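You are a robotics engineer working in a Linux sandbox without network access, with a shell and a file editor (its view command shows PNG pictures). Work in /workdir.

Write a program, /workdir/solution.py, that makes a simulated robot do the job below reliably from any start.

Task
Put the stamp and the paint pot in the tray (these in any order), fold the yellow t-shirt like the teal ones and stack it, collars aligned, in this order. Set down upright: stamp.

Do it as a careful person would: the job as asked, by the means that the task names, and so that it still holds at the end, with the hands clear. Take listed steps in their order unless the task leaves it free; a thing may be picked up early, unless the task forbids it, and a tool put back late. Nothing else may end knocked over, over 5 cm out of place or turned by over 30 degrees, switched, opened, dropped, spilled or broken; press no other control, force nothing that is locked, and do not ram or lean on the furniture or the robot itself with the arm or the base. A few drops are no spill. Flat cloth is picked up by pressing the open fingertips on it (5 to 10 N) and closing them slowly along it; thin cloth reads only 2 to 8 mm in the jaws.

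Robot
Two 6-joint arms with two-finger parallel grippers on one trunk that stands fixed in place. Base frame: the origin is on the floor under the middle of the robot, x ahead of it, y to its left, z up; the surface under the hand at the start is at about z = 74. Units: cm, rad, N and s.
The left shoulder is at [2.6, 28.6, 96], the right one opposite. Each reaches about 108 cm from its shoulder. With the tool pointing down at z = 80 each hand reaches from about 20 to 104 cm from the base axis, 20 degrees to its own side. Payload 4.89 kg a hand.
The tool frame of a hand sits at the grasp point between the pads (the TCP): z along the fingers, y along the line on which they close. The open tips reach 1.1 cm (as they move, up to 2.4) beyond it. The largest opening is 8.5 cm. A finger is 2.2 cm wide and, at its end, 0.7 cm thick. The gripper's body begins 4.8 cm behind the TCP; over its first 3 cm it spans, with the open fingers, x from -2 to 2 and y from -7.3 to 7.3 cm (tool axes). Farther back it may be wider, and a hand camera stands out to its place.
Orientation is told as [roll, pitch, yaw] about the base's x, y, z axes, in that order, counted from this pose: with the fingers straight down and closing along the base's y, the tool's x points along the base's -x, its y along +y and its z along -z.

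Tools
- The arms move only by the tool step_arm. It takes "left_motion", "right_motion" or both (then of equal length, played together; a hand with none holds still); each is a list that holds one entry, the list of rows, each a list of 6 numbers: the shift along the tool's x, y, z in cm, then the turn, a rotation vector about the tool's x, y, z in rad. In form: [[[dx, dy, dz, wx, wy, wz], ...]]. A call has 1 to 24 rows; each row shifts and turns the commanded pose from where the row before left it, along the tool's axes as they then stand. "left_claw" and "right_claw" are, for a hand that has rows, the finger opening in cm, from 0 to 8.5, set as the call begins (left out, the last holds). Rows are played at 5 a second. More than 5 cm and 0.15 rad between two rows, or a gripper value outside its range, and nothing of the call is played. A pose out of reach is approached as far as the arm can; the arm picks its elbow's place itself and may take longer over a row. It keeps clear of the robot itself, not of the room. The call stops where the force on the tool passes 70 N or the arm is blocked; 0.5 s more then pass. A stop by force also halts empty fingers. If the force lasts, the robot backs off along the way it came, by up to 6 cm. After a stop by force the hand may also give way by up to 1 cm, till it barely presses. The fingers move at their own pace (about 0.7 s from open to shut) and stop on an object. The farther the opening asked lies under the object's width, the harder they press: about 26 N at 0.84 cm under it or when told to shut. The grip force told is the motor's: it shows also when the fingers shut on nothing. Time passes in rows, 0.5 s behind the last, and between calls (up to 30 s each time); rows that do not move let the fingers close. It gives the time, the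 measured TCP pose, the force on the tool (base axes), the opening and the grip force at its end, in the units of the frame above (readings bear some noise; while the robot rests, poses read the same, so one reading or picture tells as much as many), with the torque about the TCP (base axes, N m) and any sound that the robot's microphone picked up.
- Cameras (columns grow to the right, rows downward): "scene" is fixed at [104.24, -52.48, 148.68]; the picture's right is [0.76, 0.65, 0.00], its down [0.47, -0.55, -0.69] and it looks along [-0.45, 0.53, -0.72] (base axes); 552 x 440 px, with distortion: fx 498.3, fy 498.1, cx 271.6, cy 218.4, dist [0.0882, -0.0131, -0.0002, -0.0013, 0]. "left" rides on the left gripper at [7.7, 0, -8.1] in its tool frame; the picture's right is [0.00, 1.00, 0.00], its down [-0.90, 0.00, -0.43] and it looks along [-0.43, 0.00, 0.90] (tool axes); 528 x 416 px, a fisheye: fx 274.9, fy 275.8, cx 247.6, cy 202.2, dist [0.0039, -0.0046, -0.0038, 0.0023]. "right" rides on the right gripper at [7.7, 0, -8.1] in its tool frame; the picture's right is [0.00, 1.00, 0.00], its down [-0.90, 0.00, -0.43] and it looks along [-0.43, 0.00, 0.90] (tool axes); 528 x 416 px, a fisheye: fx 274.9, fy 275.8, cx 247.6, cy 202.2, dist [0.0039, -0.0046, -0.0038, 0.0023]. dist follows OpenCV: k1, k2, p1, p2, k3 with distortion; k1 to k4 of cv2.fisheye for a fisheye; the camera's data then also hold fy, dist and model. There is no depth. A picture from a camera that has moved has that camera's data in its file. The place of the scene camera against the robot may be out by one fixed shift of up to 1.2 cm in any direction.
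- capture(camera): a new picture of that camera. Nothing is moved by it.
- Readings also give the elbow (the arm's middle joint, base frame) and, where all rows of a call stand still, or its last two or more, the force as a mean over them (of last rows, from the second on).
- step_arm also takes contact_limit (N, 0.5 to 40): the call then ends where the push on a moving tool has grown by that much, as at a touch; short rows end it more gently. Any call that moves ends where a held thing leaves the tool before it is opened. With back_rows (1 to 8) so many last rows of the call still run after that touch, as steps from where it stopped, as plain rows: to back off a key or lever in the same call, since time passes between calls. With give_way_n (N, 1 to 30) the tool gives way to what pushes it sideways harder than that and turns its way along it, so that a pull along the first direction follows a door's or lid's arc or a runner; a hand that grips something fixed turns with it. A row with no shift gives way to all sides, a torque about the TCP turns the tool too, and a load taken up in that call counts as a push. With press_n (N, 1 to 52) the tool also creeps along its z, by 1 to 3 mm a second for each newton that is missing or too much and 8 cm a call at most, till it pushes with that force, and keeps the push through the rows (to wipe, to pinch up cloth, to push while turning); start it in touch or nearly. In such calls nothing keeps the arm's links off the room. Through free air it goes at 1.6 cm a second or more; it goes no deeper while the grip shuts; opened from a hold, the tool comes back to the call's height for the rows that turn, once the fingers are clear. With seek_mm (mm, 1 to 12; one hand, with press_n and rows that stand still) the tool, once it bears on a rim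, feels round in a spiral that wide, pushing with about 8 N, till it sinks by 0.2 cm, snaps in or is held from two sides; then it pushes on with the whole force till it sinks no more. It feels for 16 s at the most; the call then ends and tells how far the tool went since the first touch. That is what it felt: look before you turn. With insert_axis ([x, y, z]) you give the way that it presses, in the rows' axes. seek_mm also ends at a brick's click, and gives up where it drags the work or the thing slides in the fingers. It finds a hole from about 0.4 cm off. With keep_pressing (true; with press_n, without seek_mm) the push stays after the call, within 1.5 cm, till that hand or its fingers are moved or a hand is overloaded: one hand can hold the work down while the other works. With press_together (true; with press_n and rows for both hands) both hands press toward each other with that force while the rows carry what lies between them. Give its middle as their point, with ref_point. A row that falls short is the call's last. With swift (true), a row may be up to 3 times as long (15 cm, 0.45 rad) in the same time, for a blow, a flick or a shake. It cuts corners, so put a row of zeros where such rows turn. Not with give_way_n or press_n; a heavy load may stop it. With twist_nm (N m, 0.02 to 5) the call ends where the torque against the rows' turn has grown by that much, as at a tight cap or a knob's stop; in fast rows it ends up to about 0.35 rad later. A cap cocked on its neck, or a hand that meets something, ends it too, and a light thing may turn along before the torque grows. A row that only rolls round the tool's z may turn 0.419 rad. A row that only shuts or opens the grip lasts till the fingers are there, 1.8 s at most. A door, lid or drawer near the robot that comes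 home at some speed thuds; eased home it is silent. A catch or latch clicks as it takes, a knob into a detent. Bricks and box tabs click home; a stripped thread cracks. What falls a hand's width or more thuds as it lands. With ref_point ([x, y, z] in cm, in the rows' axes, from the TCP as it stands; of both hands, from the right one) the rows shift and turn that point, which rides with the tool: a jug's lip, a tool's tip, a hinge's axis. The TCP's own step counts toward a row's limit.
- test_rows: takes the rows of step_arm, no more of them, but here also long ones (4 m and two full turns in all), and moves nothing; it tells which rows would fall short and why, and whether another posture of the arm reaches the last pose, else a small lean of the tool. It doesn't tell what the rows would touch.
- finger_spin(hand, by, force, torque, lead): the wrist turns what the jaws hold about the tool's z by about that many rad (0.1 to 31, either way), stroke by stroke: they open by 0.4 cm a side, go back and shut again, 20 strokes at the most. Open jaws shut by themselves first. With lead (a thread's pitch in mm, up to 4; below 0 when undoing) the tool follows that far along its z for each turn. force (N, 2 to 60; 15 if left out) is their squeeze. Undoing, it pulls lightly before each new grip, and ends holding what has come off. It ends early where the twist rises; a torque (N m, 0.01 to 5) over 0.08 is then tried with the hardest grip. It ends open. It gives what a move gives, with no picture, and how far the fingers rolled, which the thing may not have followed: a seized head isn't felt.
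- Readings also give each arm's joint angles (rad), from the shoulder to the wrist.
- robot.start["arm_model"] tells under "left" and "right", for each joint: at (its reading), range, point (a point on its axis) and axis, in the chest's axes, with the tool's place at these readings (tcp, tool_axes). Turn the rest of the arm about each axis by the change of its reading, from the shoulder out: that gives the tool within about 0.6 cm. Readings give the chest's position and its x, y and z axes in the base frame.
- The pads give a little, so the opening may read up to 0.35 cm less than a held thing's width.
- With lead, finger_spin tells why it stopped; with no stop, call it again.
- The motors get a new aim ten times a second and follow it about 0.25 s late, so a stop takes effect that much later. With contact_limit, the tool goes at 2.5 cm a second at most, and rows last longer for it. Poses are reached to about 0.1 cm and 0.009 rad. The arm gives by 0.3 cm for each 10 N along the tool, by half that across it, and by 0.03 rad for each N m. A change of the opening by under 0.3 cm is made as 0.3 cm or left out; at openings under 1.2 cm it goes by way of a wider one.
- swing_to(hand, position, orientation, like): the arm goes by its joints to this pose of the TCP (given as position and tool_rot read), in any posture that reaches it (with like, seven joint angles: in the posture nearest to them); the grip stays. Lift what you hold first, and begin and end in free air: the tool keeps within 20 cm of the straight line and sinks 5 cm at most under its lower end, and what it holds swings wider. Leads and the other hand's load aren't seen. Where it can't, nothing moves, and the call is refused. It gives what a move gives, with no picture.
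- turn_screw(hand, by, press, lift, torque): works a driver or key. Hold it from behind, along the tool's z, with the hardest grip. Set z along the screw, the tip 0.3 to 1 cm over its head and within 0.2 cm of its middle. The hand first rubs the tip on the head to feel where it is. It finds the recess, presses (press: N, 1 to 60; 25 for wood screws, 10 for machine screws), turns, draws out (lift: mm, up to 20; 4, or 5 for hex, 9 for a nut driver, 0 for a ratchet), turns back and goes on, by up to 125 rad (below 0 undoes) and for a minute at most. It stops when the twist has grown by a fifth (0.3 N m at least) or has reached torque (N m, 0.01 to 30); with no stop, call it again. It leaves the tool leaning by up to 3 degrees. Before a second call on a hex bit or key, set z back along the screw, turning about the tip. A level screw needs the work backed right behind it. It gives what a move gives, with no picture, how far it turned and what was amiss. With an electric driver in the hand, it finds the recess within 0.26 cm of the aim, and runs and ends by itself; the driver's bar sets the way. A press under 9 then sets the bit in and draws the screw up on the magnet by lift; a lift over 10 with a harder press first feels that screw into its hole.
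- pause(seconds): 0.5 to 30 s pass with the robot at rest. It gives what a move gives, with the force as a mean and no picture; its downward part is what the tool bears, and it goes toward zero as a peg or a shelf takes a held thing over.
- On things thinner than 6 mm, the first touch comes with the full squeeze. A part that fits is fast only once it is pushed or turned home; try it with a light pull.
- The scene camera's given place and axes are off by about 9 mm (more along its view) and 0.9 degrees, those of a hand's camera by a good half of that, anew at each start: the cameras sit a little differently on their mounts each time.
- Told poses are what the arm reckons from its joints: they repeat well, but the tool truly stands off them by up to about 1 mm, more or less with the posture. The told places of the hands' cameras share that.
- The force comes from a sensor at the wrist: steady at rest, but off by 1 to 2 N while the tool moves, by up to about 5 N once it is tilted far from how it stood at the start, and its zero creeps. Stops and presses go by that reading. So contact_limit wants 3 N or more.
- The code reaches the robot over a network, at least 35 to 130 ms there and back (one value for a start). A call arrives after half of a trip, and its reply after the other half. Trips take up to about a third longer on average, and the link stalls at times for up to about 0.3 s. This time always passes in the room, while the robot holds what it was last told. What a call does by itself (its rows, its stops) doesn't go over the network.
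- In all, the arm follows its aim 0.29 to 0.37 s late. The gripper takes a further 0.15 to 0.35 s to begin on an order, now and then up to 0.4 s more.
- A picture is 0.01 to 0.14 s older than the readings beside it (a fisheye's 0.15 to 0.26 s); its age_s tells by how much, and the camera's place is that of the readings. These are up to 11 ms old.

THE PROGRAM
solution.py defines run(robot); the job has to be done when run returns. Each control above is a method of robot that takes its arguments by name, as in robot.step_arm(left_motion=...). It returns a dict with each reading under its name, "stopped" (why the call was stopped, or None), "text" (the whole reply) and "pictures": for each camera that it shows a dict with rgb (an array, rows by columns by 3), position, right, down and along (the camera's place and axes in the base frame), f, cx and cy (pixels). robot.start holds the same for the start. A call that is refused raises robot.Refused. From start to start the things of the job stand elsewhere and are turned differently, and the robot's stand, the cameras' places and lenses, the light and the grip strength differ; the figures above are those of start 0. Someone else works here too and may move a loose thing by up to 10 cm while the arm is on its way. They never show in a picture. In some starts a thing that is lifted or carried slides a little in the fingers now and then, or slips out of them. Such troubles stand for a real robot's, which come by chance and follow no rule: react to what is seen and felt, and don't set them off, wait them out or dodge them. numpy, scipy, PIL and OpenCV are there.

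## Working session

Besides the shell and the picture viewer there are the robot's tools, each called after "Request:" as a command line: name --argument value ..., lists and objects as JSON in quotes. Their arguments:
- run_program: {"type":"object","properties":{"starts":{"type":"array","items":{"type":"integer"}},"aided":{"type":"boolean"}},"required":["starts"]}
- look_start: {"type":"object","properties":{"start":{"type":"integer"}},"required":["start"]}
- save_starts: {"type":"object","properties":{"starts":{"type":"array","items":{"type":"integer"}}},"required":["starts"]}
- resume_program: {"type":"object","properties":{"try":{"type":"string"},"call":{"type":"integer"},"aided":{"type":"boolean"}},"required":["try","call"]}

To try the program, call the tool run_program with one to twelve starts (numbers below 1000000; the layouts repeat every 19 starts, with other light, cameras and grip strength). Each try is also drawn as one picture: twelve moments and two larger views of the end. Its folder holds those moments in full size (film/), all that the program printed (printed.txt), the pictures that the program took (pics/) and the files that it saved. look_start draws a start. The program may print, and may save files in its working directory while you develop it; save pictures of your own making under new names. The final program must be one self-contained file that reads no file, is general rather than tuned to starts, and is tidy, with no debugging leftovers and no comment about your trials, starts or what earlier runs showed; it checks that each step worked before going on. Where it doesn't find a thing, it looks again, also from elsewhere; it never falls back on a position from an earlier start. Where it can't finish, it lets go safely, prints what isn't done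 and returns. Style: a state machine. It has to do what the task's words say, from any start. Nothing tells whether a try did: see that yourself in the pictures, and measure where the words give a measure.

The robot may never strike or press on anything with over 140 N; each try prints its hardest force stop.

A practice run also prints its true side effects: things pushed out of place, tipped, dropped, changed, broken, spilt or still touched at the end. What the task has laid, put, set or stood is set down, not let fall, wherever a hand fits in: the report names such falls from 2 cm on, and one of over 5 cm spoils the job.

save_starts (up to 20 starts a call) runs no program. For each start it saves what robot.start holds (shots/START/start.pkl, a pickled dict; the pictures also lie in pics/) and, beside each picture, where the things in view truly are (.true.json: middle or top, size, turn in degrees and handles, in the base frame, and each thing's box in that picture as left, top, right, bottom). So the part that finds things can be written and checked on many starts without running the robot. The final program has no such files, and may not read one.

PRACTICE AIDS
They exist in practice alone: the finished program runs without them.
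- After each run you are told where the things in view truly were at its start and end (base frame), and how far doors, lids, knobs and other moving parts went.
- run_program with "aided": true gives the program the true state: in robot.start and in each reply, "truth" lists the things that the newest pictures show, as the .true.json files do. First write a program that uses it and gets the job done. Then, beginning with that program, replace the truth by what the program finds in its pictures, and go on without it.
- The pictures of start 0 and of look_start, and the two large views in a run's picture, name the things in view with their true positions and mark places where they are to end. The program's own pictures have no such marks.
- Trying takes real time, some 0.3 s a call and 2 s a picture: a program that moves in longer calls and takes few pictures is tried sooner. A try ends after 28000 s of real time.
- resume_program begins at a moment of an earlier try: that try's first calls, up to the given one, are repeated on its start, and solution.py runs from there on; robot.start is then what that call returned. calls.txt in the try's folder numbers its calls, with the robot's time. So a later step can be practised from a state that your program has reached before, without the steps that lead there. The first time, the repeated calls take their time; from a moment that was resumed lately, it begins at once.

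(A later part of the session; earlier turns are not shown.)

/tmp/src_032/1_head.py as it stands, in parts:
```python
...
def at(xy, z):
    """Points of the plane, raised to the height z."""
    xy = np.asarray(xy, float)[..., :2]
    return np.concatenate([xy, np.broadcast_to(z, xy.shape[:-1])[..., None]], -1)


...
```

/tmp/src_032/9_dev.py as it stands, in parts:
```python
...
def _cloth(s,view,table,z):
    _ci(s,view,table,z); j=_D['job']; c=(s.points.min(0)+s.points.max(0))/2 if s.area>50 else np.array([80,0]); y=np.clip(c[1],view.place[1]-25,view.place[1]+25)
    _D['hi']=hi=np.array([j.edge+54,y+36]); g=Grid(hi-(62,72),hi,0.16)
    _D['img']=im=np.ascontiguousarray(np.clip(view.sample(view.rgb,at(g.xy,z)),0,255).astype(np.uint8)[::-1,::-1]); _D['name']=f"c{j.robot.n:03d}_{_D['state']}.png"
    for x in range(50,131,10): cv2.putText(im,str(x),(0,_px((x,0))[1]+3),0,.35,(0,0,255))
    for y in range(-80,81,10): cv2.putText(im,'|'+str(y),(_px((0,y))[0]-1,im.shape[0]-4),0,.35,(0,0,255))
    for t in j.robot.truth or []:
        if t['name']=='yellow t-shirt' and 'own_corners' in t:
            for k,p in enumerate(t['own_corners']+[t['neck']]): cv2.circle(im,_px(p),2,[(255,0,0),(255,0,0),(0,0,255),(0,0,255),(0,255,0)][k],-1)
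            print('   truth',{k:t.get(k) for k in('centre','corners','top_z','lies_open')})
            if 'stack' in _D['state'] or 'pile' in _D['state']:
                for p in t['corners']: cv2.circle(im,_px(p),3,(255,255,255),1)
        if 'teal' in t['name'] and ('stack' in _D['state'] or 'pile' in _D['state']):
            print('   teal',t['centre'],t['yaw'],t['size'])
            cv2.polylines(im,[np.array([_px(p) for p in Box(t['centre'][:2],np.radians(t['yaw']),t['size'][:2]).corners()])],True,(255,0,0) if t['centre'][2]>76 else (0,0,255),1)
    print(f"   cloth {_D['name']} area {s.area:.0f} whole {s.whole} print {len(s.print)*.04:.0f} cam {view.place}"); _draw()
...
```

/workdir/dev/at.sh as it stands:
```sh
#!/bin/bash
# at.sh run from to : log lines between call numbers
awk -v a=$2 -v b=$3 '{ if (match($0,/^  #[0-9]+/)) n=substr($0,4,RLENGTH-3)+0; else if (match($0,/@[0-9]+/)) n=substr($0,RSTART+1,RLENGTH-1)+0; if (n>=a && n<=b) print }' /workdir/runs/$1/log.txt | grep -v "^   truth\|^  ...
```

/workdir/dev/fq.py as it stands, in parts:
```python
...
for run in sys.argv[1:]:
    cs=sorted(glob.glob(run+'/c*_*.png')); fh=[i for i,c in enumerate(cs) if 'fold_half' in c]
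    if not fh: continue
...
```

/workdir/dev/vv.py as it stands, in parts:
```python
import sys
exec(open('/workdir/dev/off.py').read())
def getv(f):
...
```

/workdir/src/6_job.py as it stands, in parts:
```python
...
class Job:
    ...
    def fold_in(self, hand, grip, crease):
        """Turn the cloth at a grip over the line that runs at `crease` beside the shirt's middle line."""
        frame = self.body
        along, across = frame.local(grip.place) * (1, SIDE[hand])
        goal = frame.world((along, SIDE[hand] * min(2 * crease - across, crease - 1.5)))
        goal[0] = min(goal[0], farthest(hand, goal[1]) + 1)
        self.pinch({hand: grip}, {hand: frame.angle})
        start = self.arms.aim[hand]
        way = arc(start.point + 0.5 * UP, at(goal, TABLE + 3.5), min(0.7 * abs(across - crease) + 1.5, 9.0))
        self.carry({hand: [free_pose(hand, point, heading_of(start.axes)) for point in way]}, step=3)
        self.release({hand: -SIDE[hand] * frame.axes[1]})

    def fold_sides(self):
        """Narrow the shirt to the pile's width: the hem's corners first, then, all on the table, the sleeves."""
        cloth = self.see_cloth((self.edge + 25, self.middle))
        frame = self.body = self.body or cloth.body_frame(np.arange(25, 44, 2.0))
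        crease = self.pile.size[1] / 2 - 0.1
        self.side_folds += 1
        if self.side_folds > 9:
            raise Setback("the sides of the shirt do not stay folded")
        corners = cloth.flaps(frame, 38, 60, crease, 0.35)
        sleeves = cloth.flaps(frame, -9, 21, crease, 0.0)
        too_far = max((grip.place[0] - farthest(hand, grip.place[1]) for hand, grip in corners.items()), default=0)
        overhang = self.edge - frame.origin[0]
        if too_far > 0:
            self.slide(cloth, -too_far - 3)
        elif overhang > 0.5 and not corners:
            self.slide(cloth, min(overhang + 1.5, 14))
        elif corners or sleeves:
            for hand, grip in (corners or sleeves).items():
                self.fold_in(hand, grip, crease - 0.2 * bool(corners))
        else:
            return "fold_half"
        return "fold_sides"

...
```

View /workdir/viz/a.png

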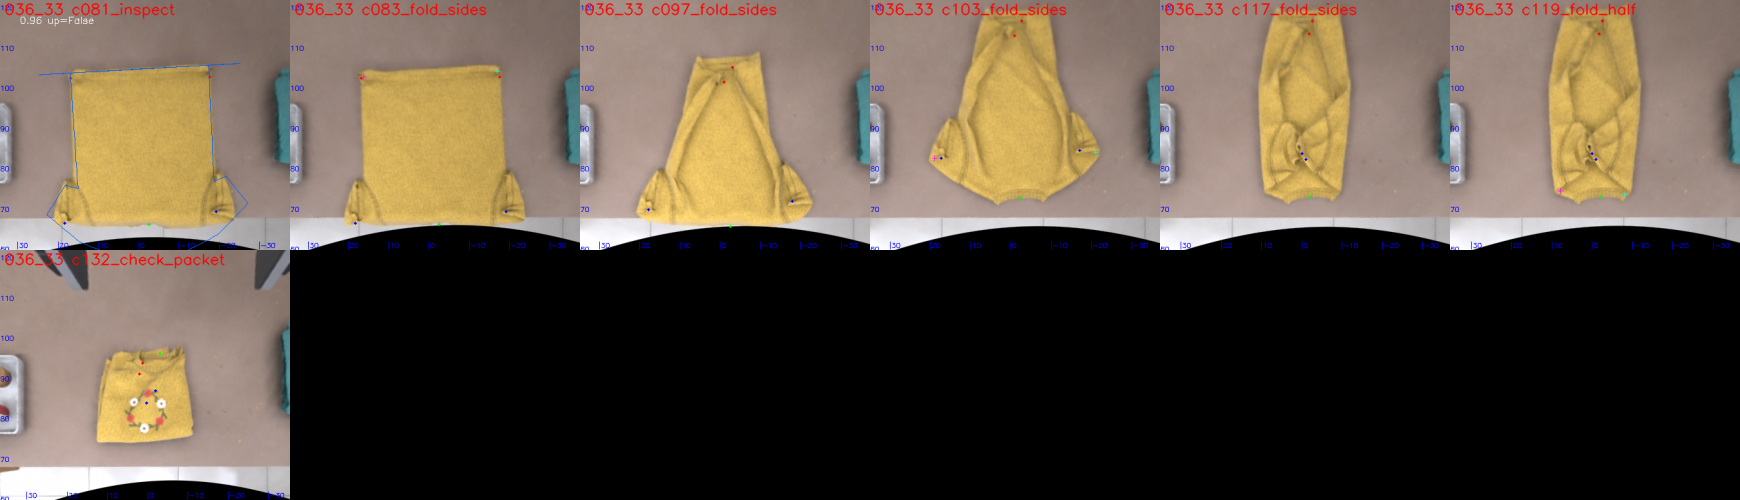

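```bash
cd /workdir && python3 - <<'E'
import sys; sys.path.insert(0,'/workdir/dev'); from ed import Ed
e=Ed('6_job.py')
e.rep("self.fold_in(hand, grip, crease - 0.2 * bool(corners))","self.fold_in(hand, grip, crease + (1.6 if corners else 0.5))")
e.rep("min(2 * crease - across, crease - 1.5)","min(2 * crease - across, crease - 3)")
E
sed -i 's/hi=np.array(\[j.edge+54,y+36\])/hi=np.array([j.edge+56,y+36])/' src/9_dev.py
cat > dev/last.sh <<'E'
#!/bin/bash
cd /workdir; R=$(ls runs | tail -1); dev/at.sh $R 0 9999 $1 | grep -v "^ #.*g8.5\|^ pinch" | { [ -z "$1" ] && grep -v "^ #" || cat; }
python3 - runs/$R <<'P'
import sys,glob,cv2,numpy as np
ims=[];last=None
for f in sorted(glob.glob(sys.argv[1]+'/c*_*.png')):
    if 'inspect' in f or 'return' in f or f.endswith('_stack.png') and 'check' not in f: continue
    a=cv2.imread(f); b=a.astype(int); m=(b[...,1]-b[...,0]>55)&(b[...,2]>120); r,c=np.argwhere(m).T; (y0,y1),(x0,x1)=[np.percentile(v,(.2,99.8)) for v in(r,c)]
    if last is not None and np.abs(last-(y0,y1,x0,x1)).max()<2 and 'half' in f: ims.pop()
    last=np.array((y0,y1,x0,x1)); z=0.85 if y1-y0>200 else 1.55; w=int((x1-x0)*z)+30
    im=cv2.warpAffine(a,np.array([[z,0,w/2-z*(x0+x1)/2],[0,z,145-z*(y0+y1)/2]]),(w,290),flags=cv2.INTER_CUBIC); cv2.putText(im,f.split('/')[-1][1:-4],(3,285),0,.4,(255,255,255),1,cv2.LINE_AA); ims.append(im)
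cv2.imwrite('/workdir/viz/a.png',np.hstack(ims[-8:]))
P
E
dev/build.sh "{'stop':['gather','stack','make_room','fetch_pile']}"
```

```text
1618 solution.py
```

Request:
resume_program --try "032_start33" --call 79 --aided true

```text
start 33: the program ran to its end; ended at 317 s after 67 calls; force stops 0; side effects: none; picture: runs/037_start33/film.png
truly, at the start (base frame, cm): stamp middle [90.9, 16.0, 77.1], turned 140.0 degrees; tray top [86.0, 37.0, 74.4], turned -90.0 degrees; paint pot middle [77.1, 13.4, 76.7], turned -137.0 degrees; yellow t-shirt middle [93.1, -10.1, 77.0], its own corners (two of the hem, then the upper outer ends) [[86.1, -6.2, 74.2], [91.3, -12.6, 74.5], [89.9, -18.1, 74.1], [89.9, -0.1, 74.1]], the middle of its top edge [102.1, -14.9, 74.9], 17% lying open; tray middle [86.0, 37.0, 75.1], turned -90.0 degrees
truly, at the end (base frame, cm): stamp middle [90.7, 36.9, 77.5], turned 137.0 degrees; tray top [86.0, 37.0, 74.4], turned -90.0 degrees; paint pot middle [81.7, 37.1, 77.1], turned -137.0 degrees; yellow t-shirt middle [84.4, 2.5, 75.3], its own corners (two of the hem, then the upper outer ends) [[90.5, 6.5, 75.0], [92.7, 0.9, 74.6], [85.3, -3.5, 75.5], [88.3, 3.7, 74.5]], the middle of its top edge [96.0, 0.6, 74.2], 29% lying open; tray middle [86.0, 37.0, 75.1], turned -90.0 degrees
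Not done: the yellow t-shirt is not folded and stacked neatly
```

```bash
cd /workdir && dev/last.sh | grep "packet \|:"
```

```text
 == check_packet @142 t=310 real 479 
 packet [84.7 3.4] [23.3 22.8] 2 fill 0.94 stray 1.2 excess [-0.9 1.7] print [-2.9 -1.2]
Not done: the yellow t-shirt is not folded and stacked neatly
```

View /workdir/viz/a.png

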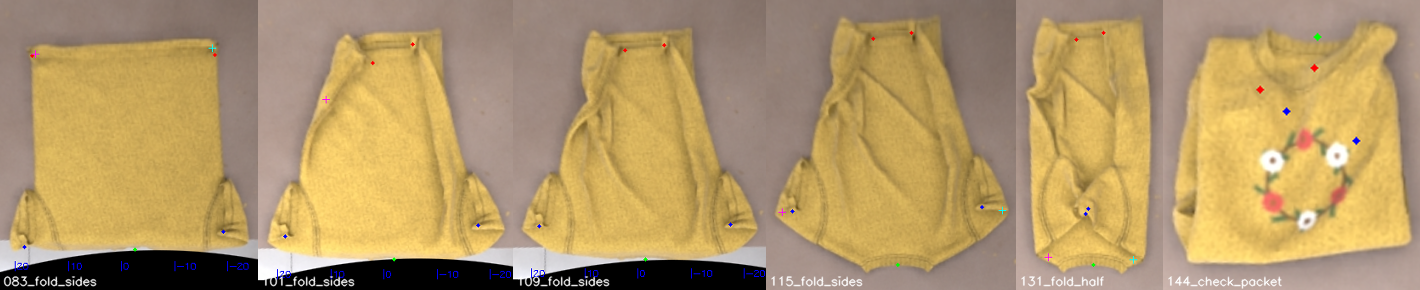

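```bash
cd /workdir; wc -l src/*; cat src/6_job.py
```

```text
  135 src/1_head.py
  139 src/2_view.py
  138 src/3_things.py
  195 src/4_shirt.py
  187 src/5_arms.py
  734 src/6_job.py
   89 src/9_dev.py
 1617 total
# ---------------------------------------------------------------- the job

CLOTH_LEVEL = TABLE + 0.5
PILE_TOP = TABLE + 4.2
PINCH_HEIGHT = 2.9  # the TCP above the surface when the open fingertips near it
ROOM = 30.0  # to spread the shirt, pile and tray should be this far from its middle line
SHOULDER = 8.0  # how far from the middle line the folded strip is taken
HOLD = 16.7  # how far from its fold the folded shirt is carried
# The way of the fingertips (forward, up) that lifts the folded shirt, and the one that unrolls it on the pile.
LIFT = ((-3, 10), (-8, 17), (-12, 24))
UNROLL = ((-20.3, 24), (-18.3, 20), (-12.3, 15), (-6.3, 11), (0, 8), (-0.8, 6.5), (-1.3, 6.2))
Errand = namedtuple("Errand", "item sighting slot obstacles")


class Job:
    """The state machine. Each state is a method that does one step, checks it and names the next state."""

    # state: (how often it may be entered, where to go on after a setback in it, and where once it is given up)
    STATES = {
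        "survey": (3, "survey", "done"),
        "check_tray": (16, "check_tray", "done"),
        "put_away": (16, "check_tray", "done"),
        "make_room": (24, "make_room", "return_tray"),
        "gather": (12, "make_room", "return_tray"),
        "inspect": (48, "make_room", "return_tray"),
        "lay_again": (36, "make_room", "return_tray"),
        "fold_sides": (60, "make_room", "return_tray"),
        "fold_half": (8, "make_room", "return_tray"),
        "check_packet": (24, "make_room", "return_tray"),
        "fetch_pile": (12, "fetch_pile", "return_tray"),
        "stack": (10, "check_packet", "return_tray"),
        "check_stack": (12, "check_packet", "return_tray"),
        "return_tray": (10, "return_tray", "return_pile"),
        "return_pile": (14, "return_pile", "check_tray"),
    }

    def __init__(self, robot):
        self.robot, self.arms = robot, Arms(robot)
        self.visits = Counter()
        self.mounts = {hand: np.zeros(6) for hand in HANDS}
        self.table_colours = dict.fromkeys(HANDS)
        self.table = self.tray = self.pile = self.edge = None
        self.middle = 0.0  # the y about which the hands work
        self.tray_home = self.pile_home = None  # where these stood, while they are pushed aside
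        self.errand = None
        self.tips = self.grips = self.laid_from = None  # of the last lay, or the next
        self.body = self.packet = None  # the frame of the flat shirt, and the box of the folded one
        self.side_folds = 0
        self.stowed, self.stacked, self.shirt_left = [], False, False

    def run(self, state="survey"):
        while state != "done":
            limit, fallback, last_resort = self.STATES[state]
            self.visits[state] += 1
            if self.visits[state] > limit:
                print(f"Giving up '{state}' after {limit} attempts.")
                state = last_resort
                continue
            try:
                state = self.enter(state)
            except (Setback, self.robot.Refused) as trouble:
                print(f"{state}: {trouble}")
                self.let_go()
                state = fallback
        self.let_go()
        undone = [f"the {item.name} is not in the tray" for item in (STAMP, POT) if item.name not in self.stowed]
        undone += ["the yellow t-shirt is not folded and stacked neatly"] * (not self.stacked)
        undone += ["the tray is not back in its place"] * (self.tray_home is not None)
        undone += ["the pile is not back in its place"] * (self.pile_home is not None)
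        print("Not done: " + "; ".join(undone) if undone else "Done.")

    def enter(self, state):
        return getattr(self, state)()

    def let_go(self):
        """Set down whatever the hands hold, open them and take them up and apart."""
        highest_first = sorted(HANDS, key=lambda hand: -self.arms.aim[hand].point[2])
        for step in (self.lower_cloth, *(partial(self.set_down, hand) for hand in highest_first)):
            try:
                step()
            except (Setback, self.robot.Refused) as trouble:
                print(f"letting go: {trouble}")

    def lower_cloth(self):
        """Raise hanging cloth clear of the table's edge, and lower it into the lane."""
        arms = self.arms
        hands = [hand for hand in HANDS if arms.pinches(hand) and arms.aim[hand].point[2] > PILE_TOP + 4]
        if not hands:
            return
        ways = {}
        for hand in hands:
            x, y, _ = arms.aim[hand].point
            end = self.middle + 12 * SIDE[hand] * (len(hands) - 1)
            points = (min(x, self.edge + 12), y, TABLE + 58), (self.edge + 13, end, TABLE + 56), (self.edge + 26, end, CLEAR)
            ways[hand] = [free_pose(hand, point) for point in points]
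        for hand in set(HANDS) - set(hands):
            arms.move({hand: arms.overhead(hand, self.parking(hand, arms.aim[OTHER[hand]].point[1]))}, 5.0)
        arms.move(ways)

    def set_down(self, hand):
        arms = self.arms
        if arms.holds(hand):
            arms.move({hand: [at(arms.aim[hand].point, TABLE + PINCH_HEIGHT)]}, contact_limit=5)
        if arms.opening[hand] == 0:
            arms.stay([hand], min(OPEN, arms.gap(hand) + 3))
        arms.move({hand: arms.overhead(hand, self.parking(hand, arms.aim[OTHER[hand]].point[1]))})

    # ------------------------------------------------------------ looking

    def view(self, hand):
        view = View(self.arms.picture(hand), self.mounts[hand], self.table_colours[hand])
        self.table_colours[hand] = view.table_colour
        return view

    def parking(self, hand, y):
        """A pose that leaves the other hand room to work at this y and in the middle."""
        aside = np.clip(34 + max(SIDE[hand] * y, SIDE[hand] * self.middle), 20, 66)
        return free_pose(hand, (56, SIDE[hand] * aside, TABLE + 32))

    def travel(self, ways, opening=None, **options):
        """Take empty hands overhead to their poses; a hand that is not named gets out of the way."""
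        ways = {hand: self.arms.overhead(hand, *way) for hand, way in ways.items()}
        opening = None if opening is None else dict.fromkeys(ways, opening)
        for hand, way in list(ways.items()):
            other = OTHER[hand]
            if other not in ways and not self.arms.holds(other):
                ways[other] = self.arms.overhead(other, self.parking(other, way[-1].point[1]))[:2]
        return self.arms.move(ways, opening, **options)

    def look(self, hand, centre, radius=14.0, height=42.0):
        pose = lookout(hand, np.asarray(centre, float), radius, height)
        if self.arms.opening[hand] < OPEN and self.arms.aim[hand].point[2] < TABLE + 7:
            self.arms.move({hand: self.arms.overhead(hand, pose)[:1]})
        self.travel({hand: [pose]}, OPEN, rest=2)
        self.arms.aim[hand] = self.arms.pose(hand)
        return self.view(hand)

    def views_of(self, centre, radius=14.0, height=42.0):
        """Views of a place: from overhead first, then wider ones from both sides."""
        centre = np.asarray(centre, float)
        near = "left" if centre[1] > 0 else "right"
        yield self.look(near, centre, radius, height)
        yield self.look(near, centre + (0, 14 * SIDE[near]), 26, 54)
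        if not self.arms.holds(OTHER[near]):
            yield self.look(OTHER[near], centre + (0, -14 * SIDE[near]), 26, 54)

    def seek(self, name, finder, views):
        for view in views:
            found = finder(view)
            if found is not None:
                return found
        raise Setback(f"the {name} is not seen")

    def see_tray(self):
        self.tray = self.seek("tray", lambda view: find_tray(view, self.table), self.views_of(self.tray.origin, 18, 46))
        return self.tray

    def see_pile(self):
        self.pile = self.seek("pile", lambda view: find_pile(view, self.table, TABLE + 3.3),
                              self.views_of(self.pile.origin, 19, 46))
        return self.pile

    def see_cloth(self, centre, radius=26.0, height=54.0, z=CLOTH_LEVEL):
        """The whole shirt; where a picture cuts it off, the next is taken over what that one shows."""
        centre = np.asarray(centre, float)
        hand = "left" if centre[1] > 0 else "right"
        for attempt in range(4):
            cloth = Cloth(self.look(hand, centre, radius, height), self.table, z)
            if cloth.area > 150 and cloth.whole:
                return cloth
            if cloth.area > 50:
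                centre = (cloth.points.min(0) + cloth.points.max(0)) / 2
            radius, height = max(radius, 26) + 2, 54
            hand = OTHER[hand] if attempt else hand
        raise Setback("the yellow t-shirt is not seen whole")

    def survey(self):
        """Look over the table from three stands; find its outline, the camera mounts, tray and pile."""
        views = {hand: [] for hand in HANDS}
        aside = 5 * self.visits["survey"] - 5
        for x, y, z, heading in ((80, 24, 116, 1.3), (66, 28, 124, 0.0), (80, 26, 116, -1.3)):
            self.travel({hand: [free_pose(hand, (x, SIDE[hand] * (y + aside), z), SIDE[hand] * heading, 0.05)]
                         for hand in HANDS}, OPEN, rest=2)
            for hand in HANDS:
                views[hand].append(self.view(hand))
        self.table, self.mounts = calibrate(views)
        self.edge = self.table.corners()[2:, 0].mean()
        views = views["left"] + views["right"]
        self.tray = self.seek("tray", lambda view: find_tray(view, self.table), views)
        grid = table_grid(self.table, 1.0)
        teal = largest(np.any([view.plan("teal", grid, TABLE + 3) for view in views], axis=0))
        if teal.sum() < 200:
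            raise Setback("the pile is not seen")
        self.pile = Box.around(grid.xy[teal])
        self.see_pile()
        return "check_tray"

    # ------------------------------------------------------------ stamp and paint pot

    def check_tray(self):
        """See where stamp and pot are, and choose the next to be put away."""
        loose, stowed, tray = {}, {}, None
        for view in self.views_of(self.tray.origin + (4, -10), 24, 52):
            tray = tray or find_tray(view, self.table)
            for item in {STAMP, POT} - {*loose, *stowed} if tray else ():
                sighting = find_item(view, item, self.table, tray)
                if sighting and sighting.lying is None and tray.outside(sighting.place) < -2.0:
                    stowed[item] = sighting.place
                elif sighting:
                    loose[item] = sighting
                elif item is POT and (place := find_stowed_pot(view, tray)) is not None:
                    stowed[item] = place
            if len(loose) + len(stowed) == 2:
                break
        else:
            raise Setback("the tray, the stamp or the paint pot is not seen")
        self.tray, self.stowed = tray, [item.name for item in stowed]
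        if not loose:
            return "done" if self.shirt_left else "make_room"
        item = min(loose, key=lambda item: length(loose[item].place - tray.origin))
        other = POT if item is STAMP else STAMP
        other = stowed[other] if other in stowed else loose[other].place
        slots = tray.world([(sign * (tray.size[0] / 2 - 5.2), 0) for sign in (1, -1)])
        grid = table_grid(self.table, 0.7)
        tall = view.plan("yellow", grid, TABLE + 2.5) | view.plan("teal", grid, TABLE + 3)
        obstacles = np.vstack([grid.xy[tall], other + 2.6 * direction(np.arange(0, 6.2, 0.4)).T])
        self.errand = Errand(item, loose[item], max(slots, key=lambda slot: length(slot - other)), obstacles)
        return "put_away"

    def free_spot(self):
        """A clear place near the table's edge, where both hands can work."""
        spots = np.array([(self.edge + x, y) for x in (9, 13) for y in range(-20, 37, 2)], float)
        room = np.minimum(length(spots[:, None] - self.errand.obstacles).min(1), self.tray.outside(spots))
        return spots[np.argmax(np.minimum(room, 11) - 0.03 * length(spots - self.errand.sighting.place))]

    def plan_upright(self, goal, floor):
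        """A hand and its poses to take a standing item to a goal, with the fingers clear of other things."""
        item, sighting, _, obstacles = self.errand
        start, end = at(sighting.place, TABLE + item.grip_height), at(goal, floor + item.grip_height)
        plans = []
        for hand, heading, lean in product(HANDS, np.arange(-1.5, 1.6, 0.25), np.arange(0, 0.56, 0.05)):
            pick = Pose(start, tool_axes(heading, lean))
            drop = Pose(end, tool_axes(np.clip(outward(hand, goal) if lean else 0.0, heading - 1, heading + 1), lean))
            if all(reaches(hand, pose.point + lift * UP, pose.axes) for pose in (pick, drop) for lift in (0, 5)):
                fingers = sighting.place + np.outer((1, -1), pick.axes[:2, 1]) * (item.grip_width / 2 + 2)
                room = length(obstacles[:, None] - fingers).min()
                plans.append((3 * lean + 0.3 * abs(heading) + max(0, 3.5 - room) + (hand == "right"), hand, pick, drop))
        return min(plans, key=lambda plan: plan[0])[1:] if plans else None

    def plan_fallen(self):
        """A hand and its poses to stand a fallen item up, or first to lay it crosswise in a clear place."""
        item, (place, lying, _), _, obstacles = self.errand
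        spot = self.free_spot()
        hands = sorted(HANDS, key=lambda hand: length(place - shoulder(hand)[:2]))
        if abs(np.sin(lying)) > 0.6 and min(length(obstacles - place).min(), self.tray.outside(place)) > 5.5:
            slanted, righted = tool_axes(lying, -0.77), tool_axes(0.0, 0.68)
            pick = Pose(at(place, TABLE + 2.2) - 0.9 * slanted[:, 2], slanted)
            drop = Pose(at(spot, TABLE + item.grip_height) - 0.9 * righted[:, 2], righted)
            for hand in hands:
                if reaches(hand, pick.point, pick.axes):
                    return hand, pick, drop
        for hand, lean in product(hands, np.arange(0, 0.56, 0.05)):
            heading = easy_heading(hand, lying)
            pick = Pose(at(place, TABLE + 2.9), tool_axes(heading, lean))
            if reaches(hand, pick.point, pick.axes):
                return hand, pick, Pose(at(spot, TABLE + 2.9), tool_axes(np.copysign(np.pi / 2, heading), lean))
        return None

    def carry_way(self, start, goal):
        """A place to carry an item through, and how high: low wherever there is a way round things."""
        def room(points):
            return length(points[:, None] - self.errand.obstacles).min()

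        needed = min(self.errand.item.radius + 2.0, room(np.array([start, goal])) - 0.4)
        across = direction(bearing(goal - start) + np.pi / 2)
        for detour, share in product((0, 4, -4, 8, -8), (0.5, 0.15)):
            via = start + share * (goal - start) + detour * across
< truncated lines 287-479 >
....take_trailing_tip(OTHER[hand])
        self.arms.stay([hand], 6.0)
        self.take_trailing_tip(hand)
        self.tips = None
        return self.lay_out({hand: 0.0 for hand in HANDS})

    def take_trailing_tip(self, hand):
        """Let the shirt hang from the other hand, draw it out over the table, and pinch the tip that trails."""
        holder = OTHER[hand]
        foot = np.array([self.edge + 11, self.middle])
        way = [at((self.arms.aim[holder].point[:2] + foot) / 2, TABLE + 28), at(foot, TABLE + 56)]
        for aside, height in ((16, 22), (22, 12)):
            above = foot + (22, aside * SIDE[holder])
            self.carry({holder: [free_pose(holder, point) for point in (*way, at(above, TABLE + height))],
                        hand: [self.parking(hand, self.middle + 6 * SIDE[hand])]})
            cloth = Cloth(self.look(hand, foot + (0, 8 * SIDE[hand]), 15, 42), self.table, CLOTH_LEVEL)
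            grip = cloth.grip(lambda p: np.where((p - above) @ (foot - above) > 0, length(p - above), -np.inf), 1.4)
            if grip and can_hold({holder: above, hand: grip.place}):
                return self.pinch({hand: grip}, {hand: 0.0})
            way = []
        raise Setback("no tip of the shirt trails far enough from the hand")

    def lay_out(self, headings):
        """Hang the shirt from both hands, stretch it, and draw it over the table's edge till it lies."""
        arms, edge = self.arms, self.edge
        span = length(np.subtract(*TIPS[list(self.tips)])) if self.tips else 58
        half = min(length(arms.aim["left"].point - arms.aim["right"].point) / 2 - 1.5, span / 2 - 3.5, 21)

        def abreast(stations, half):
            return {hand: [free_pose(hand, (x, self.middle + SIDE[hand] * half, z), headings[hand])
                           for x, z in stations] for hand in HANDS}

        start = np.mean([arms.aim[hand].point[0] for hand in HANDS])
        ways = abreast([((start + edge + 12) / 2, TABLE + 26), (edge + 7, TABLE + 50)], half)
        self.carry({hand: [arms.aim[hand].point - 4 * arms.aim[hand].axes[:, 2], *ways[hand]] for hand in HANDS})
        self.carry({hand: [arms.aim[hand].point + (0, SIDE[hand] * (span / 2 + 1 - half), 0)] for hand in HANDS},
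                   step=1, contact_limit=3)
        half = (arms.aim["left"].point[1] - arms.aim["right"].point[1]) / 2 - 0.9
        reach = min(farthest(hand, self.middle + SIDE[hand] * half) for hand in HANDS)
        if self.tips == BY_HEM:
            end = min(reach - 3, edge + SHIRT_LENGTH + 2)
        elif self.tips == BY_SLEEVES:
            end = min(reach - 1, edge + 43)
        else:  # a tip that is let go here is to be taken again
            end = min(reach - 1, np.clip(reach - 5, edge + 34, edge + 39))
        beside = [(end, self.middle + side * half) for side in (1, -1)]
        low = TABLE + (3.3 if min(self.pile.outside(beside).min(), self.tray.outside(beside).min()) > 3.5 else 6.5)
        self.carry(abreast([(edge - 10, TABLE + 46), (edge - 10, TABLE + 14), (edge + 12, TABLE + 9),
                            (end - 1, low + 1.7), (end, low)], half))
        self.laid_from = [arms.aim[hand].point[:2] for hand in HANDS]
        self.release({hand: np.array([1.0, SIDE[hand]]) for hand in HANDS}, 2.5)
        return "inspect"

    def inspect(self):
        """Recognise how the shirt lies, and choose the two tips that bring it nearest to flat and face down."""
        cloth = self.see_cloth((self.edge + 22, self.middle))
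        drape, match = recognise(cloth, *self.laid_from)
        if match < 0.82:
            return "gather"
        drape = drape.right_way_up(cloth, self.tips)
        held = drape.held_tips()
        by_hem = held == dict(zip(BY_HEM, (0, 1)))
        if by_hem and match > 0.86 and cloth.lies_flat():
            self.body, self.side_folds = None, 0
            return "fold_sides"
        grips = drape.grips(cloth)
        choices = [tips for tips in LAYS_TO_GO if set(tips) <= set(grips) and tuple(held.get(tip) for tip in tips) != (0, 1)
                   and can_hold({hand: grips[tip].place for hand, tip in zip(HANDS, tips)})]
        if not choices:
            return "gather"
        self.tips = min(choices, key=lambda tips: LAYS_TO_GO[tips] + 0.5 * held.keys().isdisjoint(tips))
        self.grips = {hand: grips[tip] for hand, tip in zip(HANDS, self.tips)}
        return "lay_again"

    def lay_again(self):
        """Pinch the two chosen tips and lay the shirt out from them."""
        line = bearing(self.grips["left"].place - self.grips["right"].place)
        self.pinch(self.grips, {hand: easy_heading(hand, line) for hand in HANDS})
        swing = wrap(np.pi / 2 - line)
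        return self.lay_out({hand: np.clip(wrap(heading_of(self.arms.aim[hand].axes)) + swing, -1.7, 1.7) for hand in HANDS})

    # ------------------------------------------------------------ folding

    def slide(self, cloth, way):
        """Slide the shirt along its middle line under the open fingertips, pressing as far ahead as they reach."""
        arms, frame = self.arms, self.body
        reach = min(farthest(hand, self.middle + 9 * SIDE[hand]) for hand in HANDS) - 1.5 - frame.origin[0]
        along = min(reach - max(way, 0), SHIRT_LENGTH - 9) if way > 0 else 24
        sides = dict(zip(HANDS[::-1], cloth.sides(frame, [along])[0]))
        poses = {hand: level_pose(hand, at(frame.world((along + max(way, 0), SIDE[hand] * max(8, abs(sides[hand]) - 4))),
                                           TABLE + PINCH_HEIGHT), frame.angle) for hand in HANDS}
        if None in poses.values():
            raise Setback("the shirt is out of reach")
        self.travel({hand: [Pose(point - at(max(way, 0) * frame.axes[0], 0), axes)] for hand, (point, axes) in poses.items()}, 3.0)
        arms.stay(HANDS, rows=5, press_n=7)
        arms.move({hand: [arms.aim[hand].point + at(way * frame.axes[0], -0.1)] for hand in HANDS}, step=1)
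        self.body = None

    def fold_in(self, hand, grip, crease):
        """Turn the cloth at a grip over the line that runs at `crease` beside the shirt's middle line."""
        frame = self.body
        along, across = frame.local(grip.place) * (1, SIDE[hand])
        goal = frame.world((along, SIDE[hand] * min(2 * crease - across, crease - 3)))
        goal[0] = min(goal[0], farthest(hand, goal[1]) + 1)
        self.pinch({hand: grip}, {hand: frame.angle})
        start = self.arms.aim[hand]
        way = arc(start.point + 0.5 * UP, at(goal, TABLE + 3.5), min(0.7 * abs(across - crease) + 1.5, 9.0))
        self.carry({hand: [free_pose(hand, point, heading_of(start.axes)) for point in way]}, step=3)
        self.release({hand: -SIDE[hand] * frame.axes[1]})

    def fold_sides(self):
        """Narrow the shirt to the pile's width: the hem's corners first, then, all on the table, the sleeves."""
        cloth = self.see_cloth((self.edge + 25, self.middle))
        frame = self.body = self.body or cloth.body_frame(np.arange(25, 44, 2.0))
        crease = self.pile.size[1] / 2 - 0.1
        self.side_folds += 1
        if self.side_folds > 9:
            raise Setback("the sides of the shirt do not stay folded")
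        corners = cloth.flaps(frame, 38, 60, crease, 0.35)
        sleeves = cloth.flaps(frame, -9, 21, crease, 0.0)
        too_far = max((grip.place[0] - farthest(hand, grip.place[1]) for hand, grip in corners.items()), default=0)
        overhang = self.edge - frame.origin[0]
        if too_far > 0:
            self.slide(cloth, -too_far - 3)
        elif overhang > 0.5 and not corners:
            self.slide(cloth, min(overhang + 1.5, 14))
        elif corners or sleeves:
            for hand, grip in (corners or sleeves).items():
                self.fold_in(hand, grip, crease + (1.6 if corners else 0.5))
        else:
            return "fold_half"
        return "fold_sides"

    def fold_half(self):
        """Take the strip by its shoulders, draw it taut, and lay the shoulders over on the hem."""
        arms = self.arms
        cloth = self.see_cloth((self.edge + 25, self.middle))
        frame = cloth.body_frame(np.arange(8, 44, 2.0))
        headings = {hand: frame.angle - SIDE[hand] * np.pi / 2 for hand in HANDS}
        local = frame.local(cloth.points)
        collar = np.percentile(local[:, 0], 0.3)
        middle = np.percentile(local[local[:, 0] < collar + 8, 1], (1, 99)).mean()
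        grips = {}
        for hand in HANDS:
            across = middle + SHOULDER * SIDE[hand]
            rim = np.percentile(local[np.abs(local[:, 1] - across) < 1, 0], 0.5)
            grips[hand] = Grip(frame.world((max(rim + 0.8, self.edge + 2.2 - frame.origin[0]), across)), frame.axes[0])
        self.pinch(grips, headings, 3.4)
        hem = SHIRT_LENGTH + (self.edge + 27 - frame.world((SHIRT_LENGTH, 0))[0]) / frame.axes[0, 0]
        ways = {}
        for hand in HANDS:
            inset = frame.local(arms.aim[hand].point[:2])[0]
            start = at(frame.world((hem - SHIRT_LENGTH + inset + 1.7, SHOULDER * SIDE[hand])), TABLE + 4.5)
            end = at(frame.world((hem - inset + collar + 1.0, SHOULDER * SIDE[hand])), TABLE + 4.3)
            ways[hand] = [arms.aim[hand].point + at(-2 * frame.axes[0], 2), start]
            ways[hand] += [free_pose(hand, point, headings[hand]) for point in arc(start, end, 15, 8)]
        self.carry(ways, step=3.5)
        self.release({hand: 3 * frame.axes[0] for hand in HANDS})
        return "check_packet"

    # ------------------------------------------------------------ stacking

    def see_packet(self, centre, surface, angle):
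        """Measure the folded shirt; tells whether it is neat, print up and of the pile's size."""
        cloth = self.see_cloth(centre, 18, 45, surface + 1.5)
        if not cloth.face_up or Box.around(cloth.points).size.max() > 33:
            return False
        self.packet, stray = cloth.packet(angle)
        excess = self.packet.size - self.pile.size - (1.2, 0.6)
        print("   packet", self.packet.origin, self.packet.size, round(np.degrees(self.packet.angle)), "fill", round(cloth.area / self.packet.size.prod(), 2), "stray", round(stray, 1), "excess", excess, "print", self.packet.local(cloth.print.mean(0)))
        return np.abs(excess).max() < 3.2 and stray < 2.6

    def check_packet(self):
        return "fetch_pile" if self.see_packet((self.edge + 17, self.middle), TABLE, 0.0) else "make_room"

    def fetch_pile(self):
        """Push the pile toward the middle till both hands reach it."""
        pile = self.see_pile()
        goal = self.pile_in_reach()
        print("   pile", pile.origin, np.degrees(pile.angle).round(), "goal", goal.origin, np.degrees(goal.angle).round())
        if length(goal.origin - pile.origin) < 0.5:
            return "stack"
        self.pile_home = self.pile_home or pile
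        self.push_pile(goal)
        return "fetch_pile"

    def stack(self):
        """Scoop up both sides of the folded shirt below its shoulders, and unroll it on the pile, fold first."""
        arms, pile = self.arms, self.pile
        on_pile = pile.outside(self.packet.origin) < 0
        surface = PILE_TOP if on_pile else TABLE
        if not self.see_packet(self.packet.origin, surface, self.packet.angle):
            return "make_room"
        packet, raised = self.packet, surface - TABLE
        places = {hand: np.array([HOLD - packet.size[0] / 2, SIDE[hand] * (packet.size[1] / 2 - 0.9)]) for hand in HANDS}
        for lean in np.arange(0, 0.66, 0.05):
            poses = {hand: side_hold(hand, packet, places[hand], raised + 1.5, lean, 0.25) for hand in HANDS}
            if all(reaches(hand, *pose) for hand, pose in poses.items()):
                break
        self.travel({hand: [pose] for hand, pose in poses.items()}, 5.0)
        arms.stay(HANDS, rows=3, press_n=7)
        arms.move({hand: [arms.aim[hand].point - at(SIDE[hand] * packet.axes[1], 0)] for hand in HANDS}, 2.4,
                  step=0.25, press_n=7)
        arms.stay(HANDS, rows=3, press_n=7)
        arms.stay(HANDS, 0, press_n=7)
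        if not all(map(arms.pinches, HANDS)):
            raise Setback("the fingers do not get hold of the folded shirt")
        places = {hand: packet.local((pose.point + FINGERTIPS * pose.axes[:, 2])[:2]) for hand, pose in arms.aim.items()}
        self.carry({hand: [side_hold(hand, frame, places[hand] + (forward, 0), height)
                           for frame, way in ((packet, LIFT), (pile, UNROLL)) for forward, height in way]
                    for hand in HANDS}, step=3)
        arms.stay(HANDS, 2.5)
        arms.move({hand: [arms.aim[hand].point + at(aside * SIDE[hand] * pile.axes[1], up) for aside, up in ((2, 0.3), (3, 4))]
                   for hand in HANDS}, step=1.5)
        return "check_stack"

    def check_stack(self):
        """Measure the shirt against the pile's edges."""
        pile = self.pile
        if not self.see_packet(pile.origin, PILE_TOP, pile.angle):
            return "make_room"
        packet = self.packet
        misses = pile.local(packet.corners()) - pile.local(Box(pile.origin, pile.angle, pile.size + (1.2, 0.6)).corners())
        print("   misses", misses.round(1).tolist())
        if np.abs(misses).max() > 2.6:
            return "stack"
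        self.stacked = True
        if self.pile_home is not None:  # from here on the pile is known by the shirt on it
            self.pile_home = Frame(self.pile_home.world(pile.local(packet.origin)), self.pile_home.angle)
        return "return_tray"

    # ------------------------------------------------------------ putting things back

    def return_tray(self):
        """Push the tray back to where it stood."""
        self.shirt_left = True
        if self.tray_home is not None:
            shift = self.tray_home - self.see_tray().origin
            if length(shift) > 2.5:
                way = max([*self.tray.axes, *-self.tray.axes], key=lambda axis: axis @ shift)
                self.push_tray(way * (way @ shift))
                return "return_tray"
        self.tray_home = None
        return "return_pile"

    def return_pile(self):
        """Push the pile back to where it stood."""
        home, pile = self.pile_home, self.pile
        if home is not None:
            if self.stacked:
                seen = Box.around(self.see_cloth(pile.origin, 19, 46, PILE_TOP + 1.5).points, pile.angle)
                self.pile = pile = Box(seen.origin, seen.angle, pile.size)
            else:
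                pile = self.see_pile()
            print("   pile", pile.origin, np.degrees(pile.angle).round(), "home", home.origin, np.degrees(home.angle).round())
            shift = home.origin - pile.origin
            if length(shift) > 2.2 or abs(wrap(home.angle - pile.angle)) > 0.3:
                self.push_pile(home)
                return "return_pile"
        self.pile_home = None
        return "check_tray"


def run(robot):
    Job(robot).run()
```

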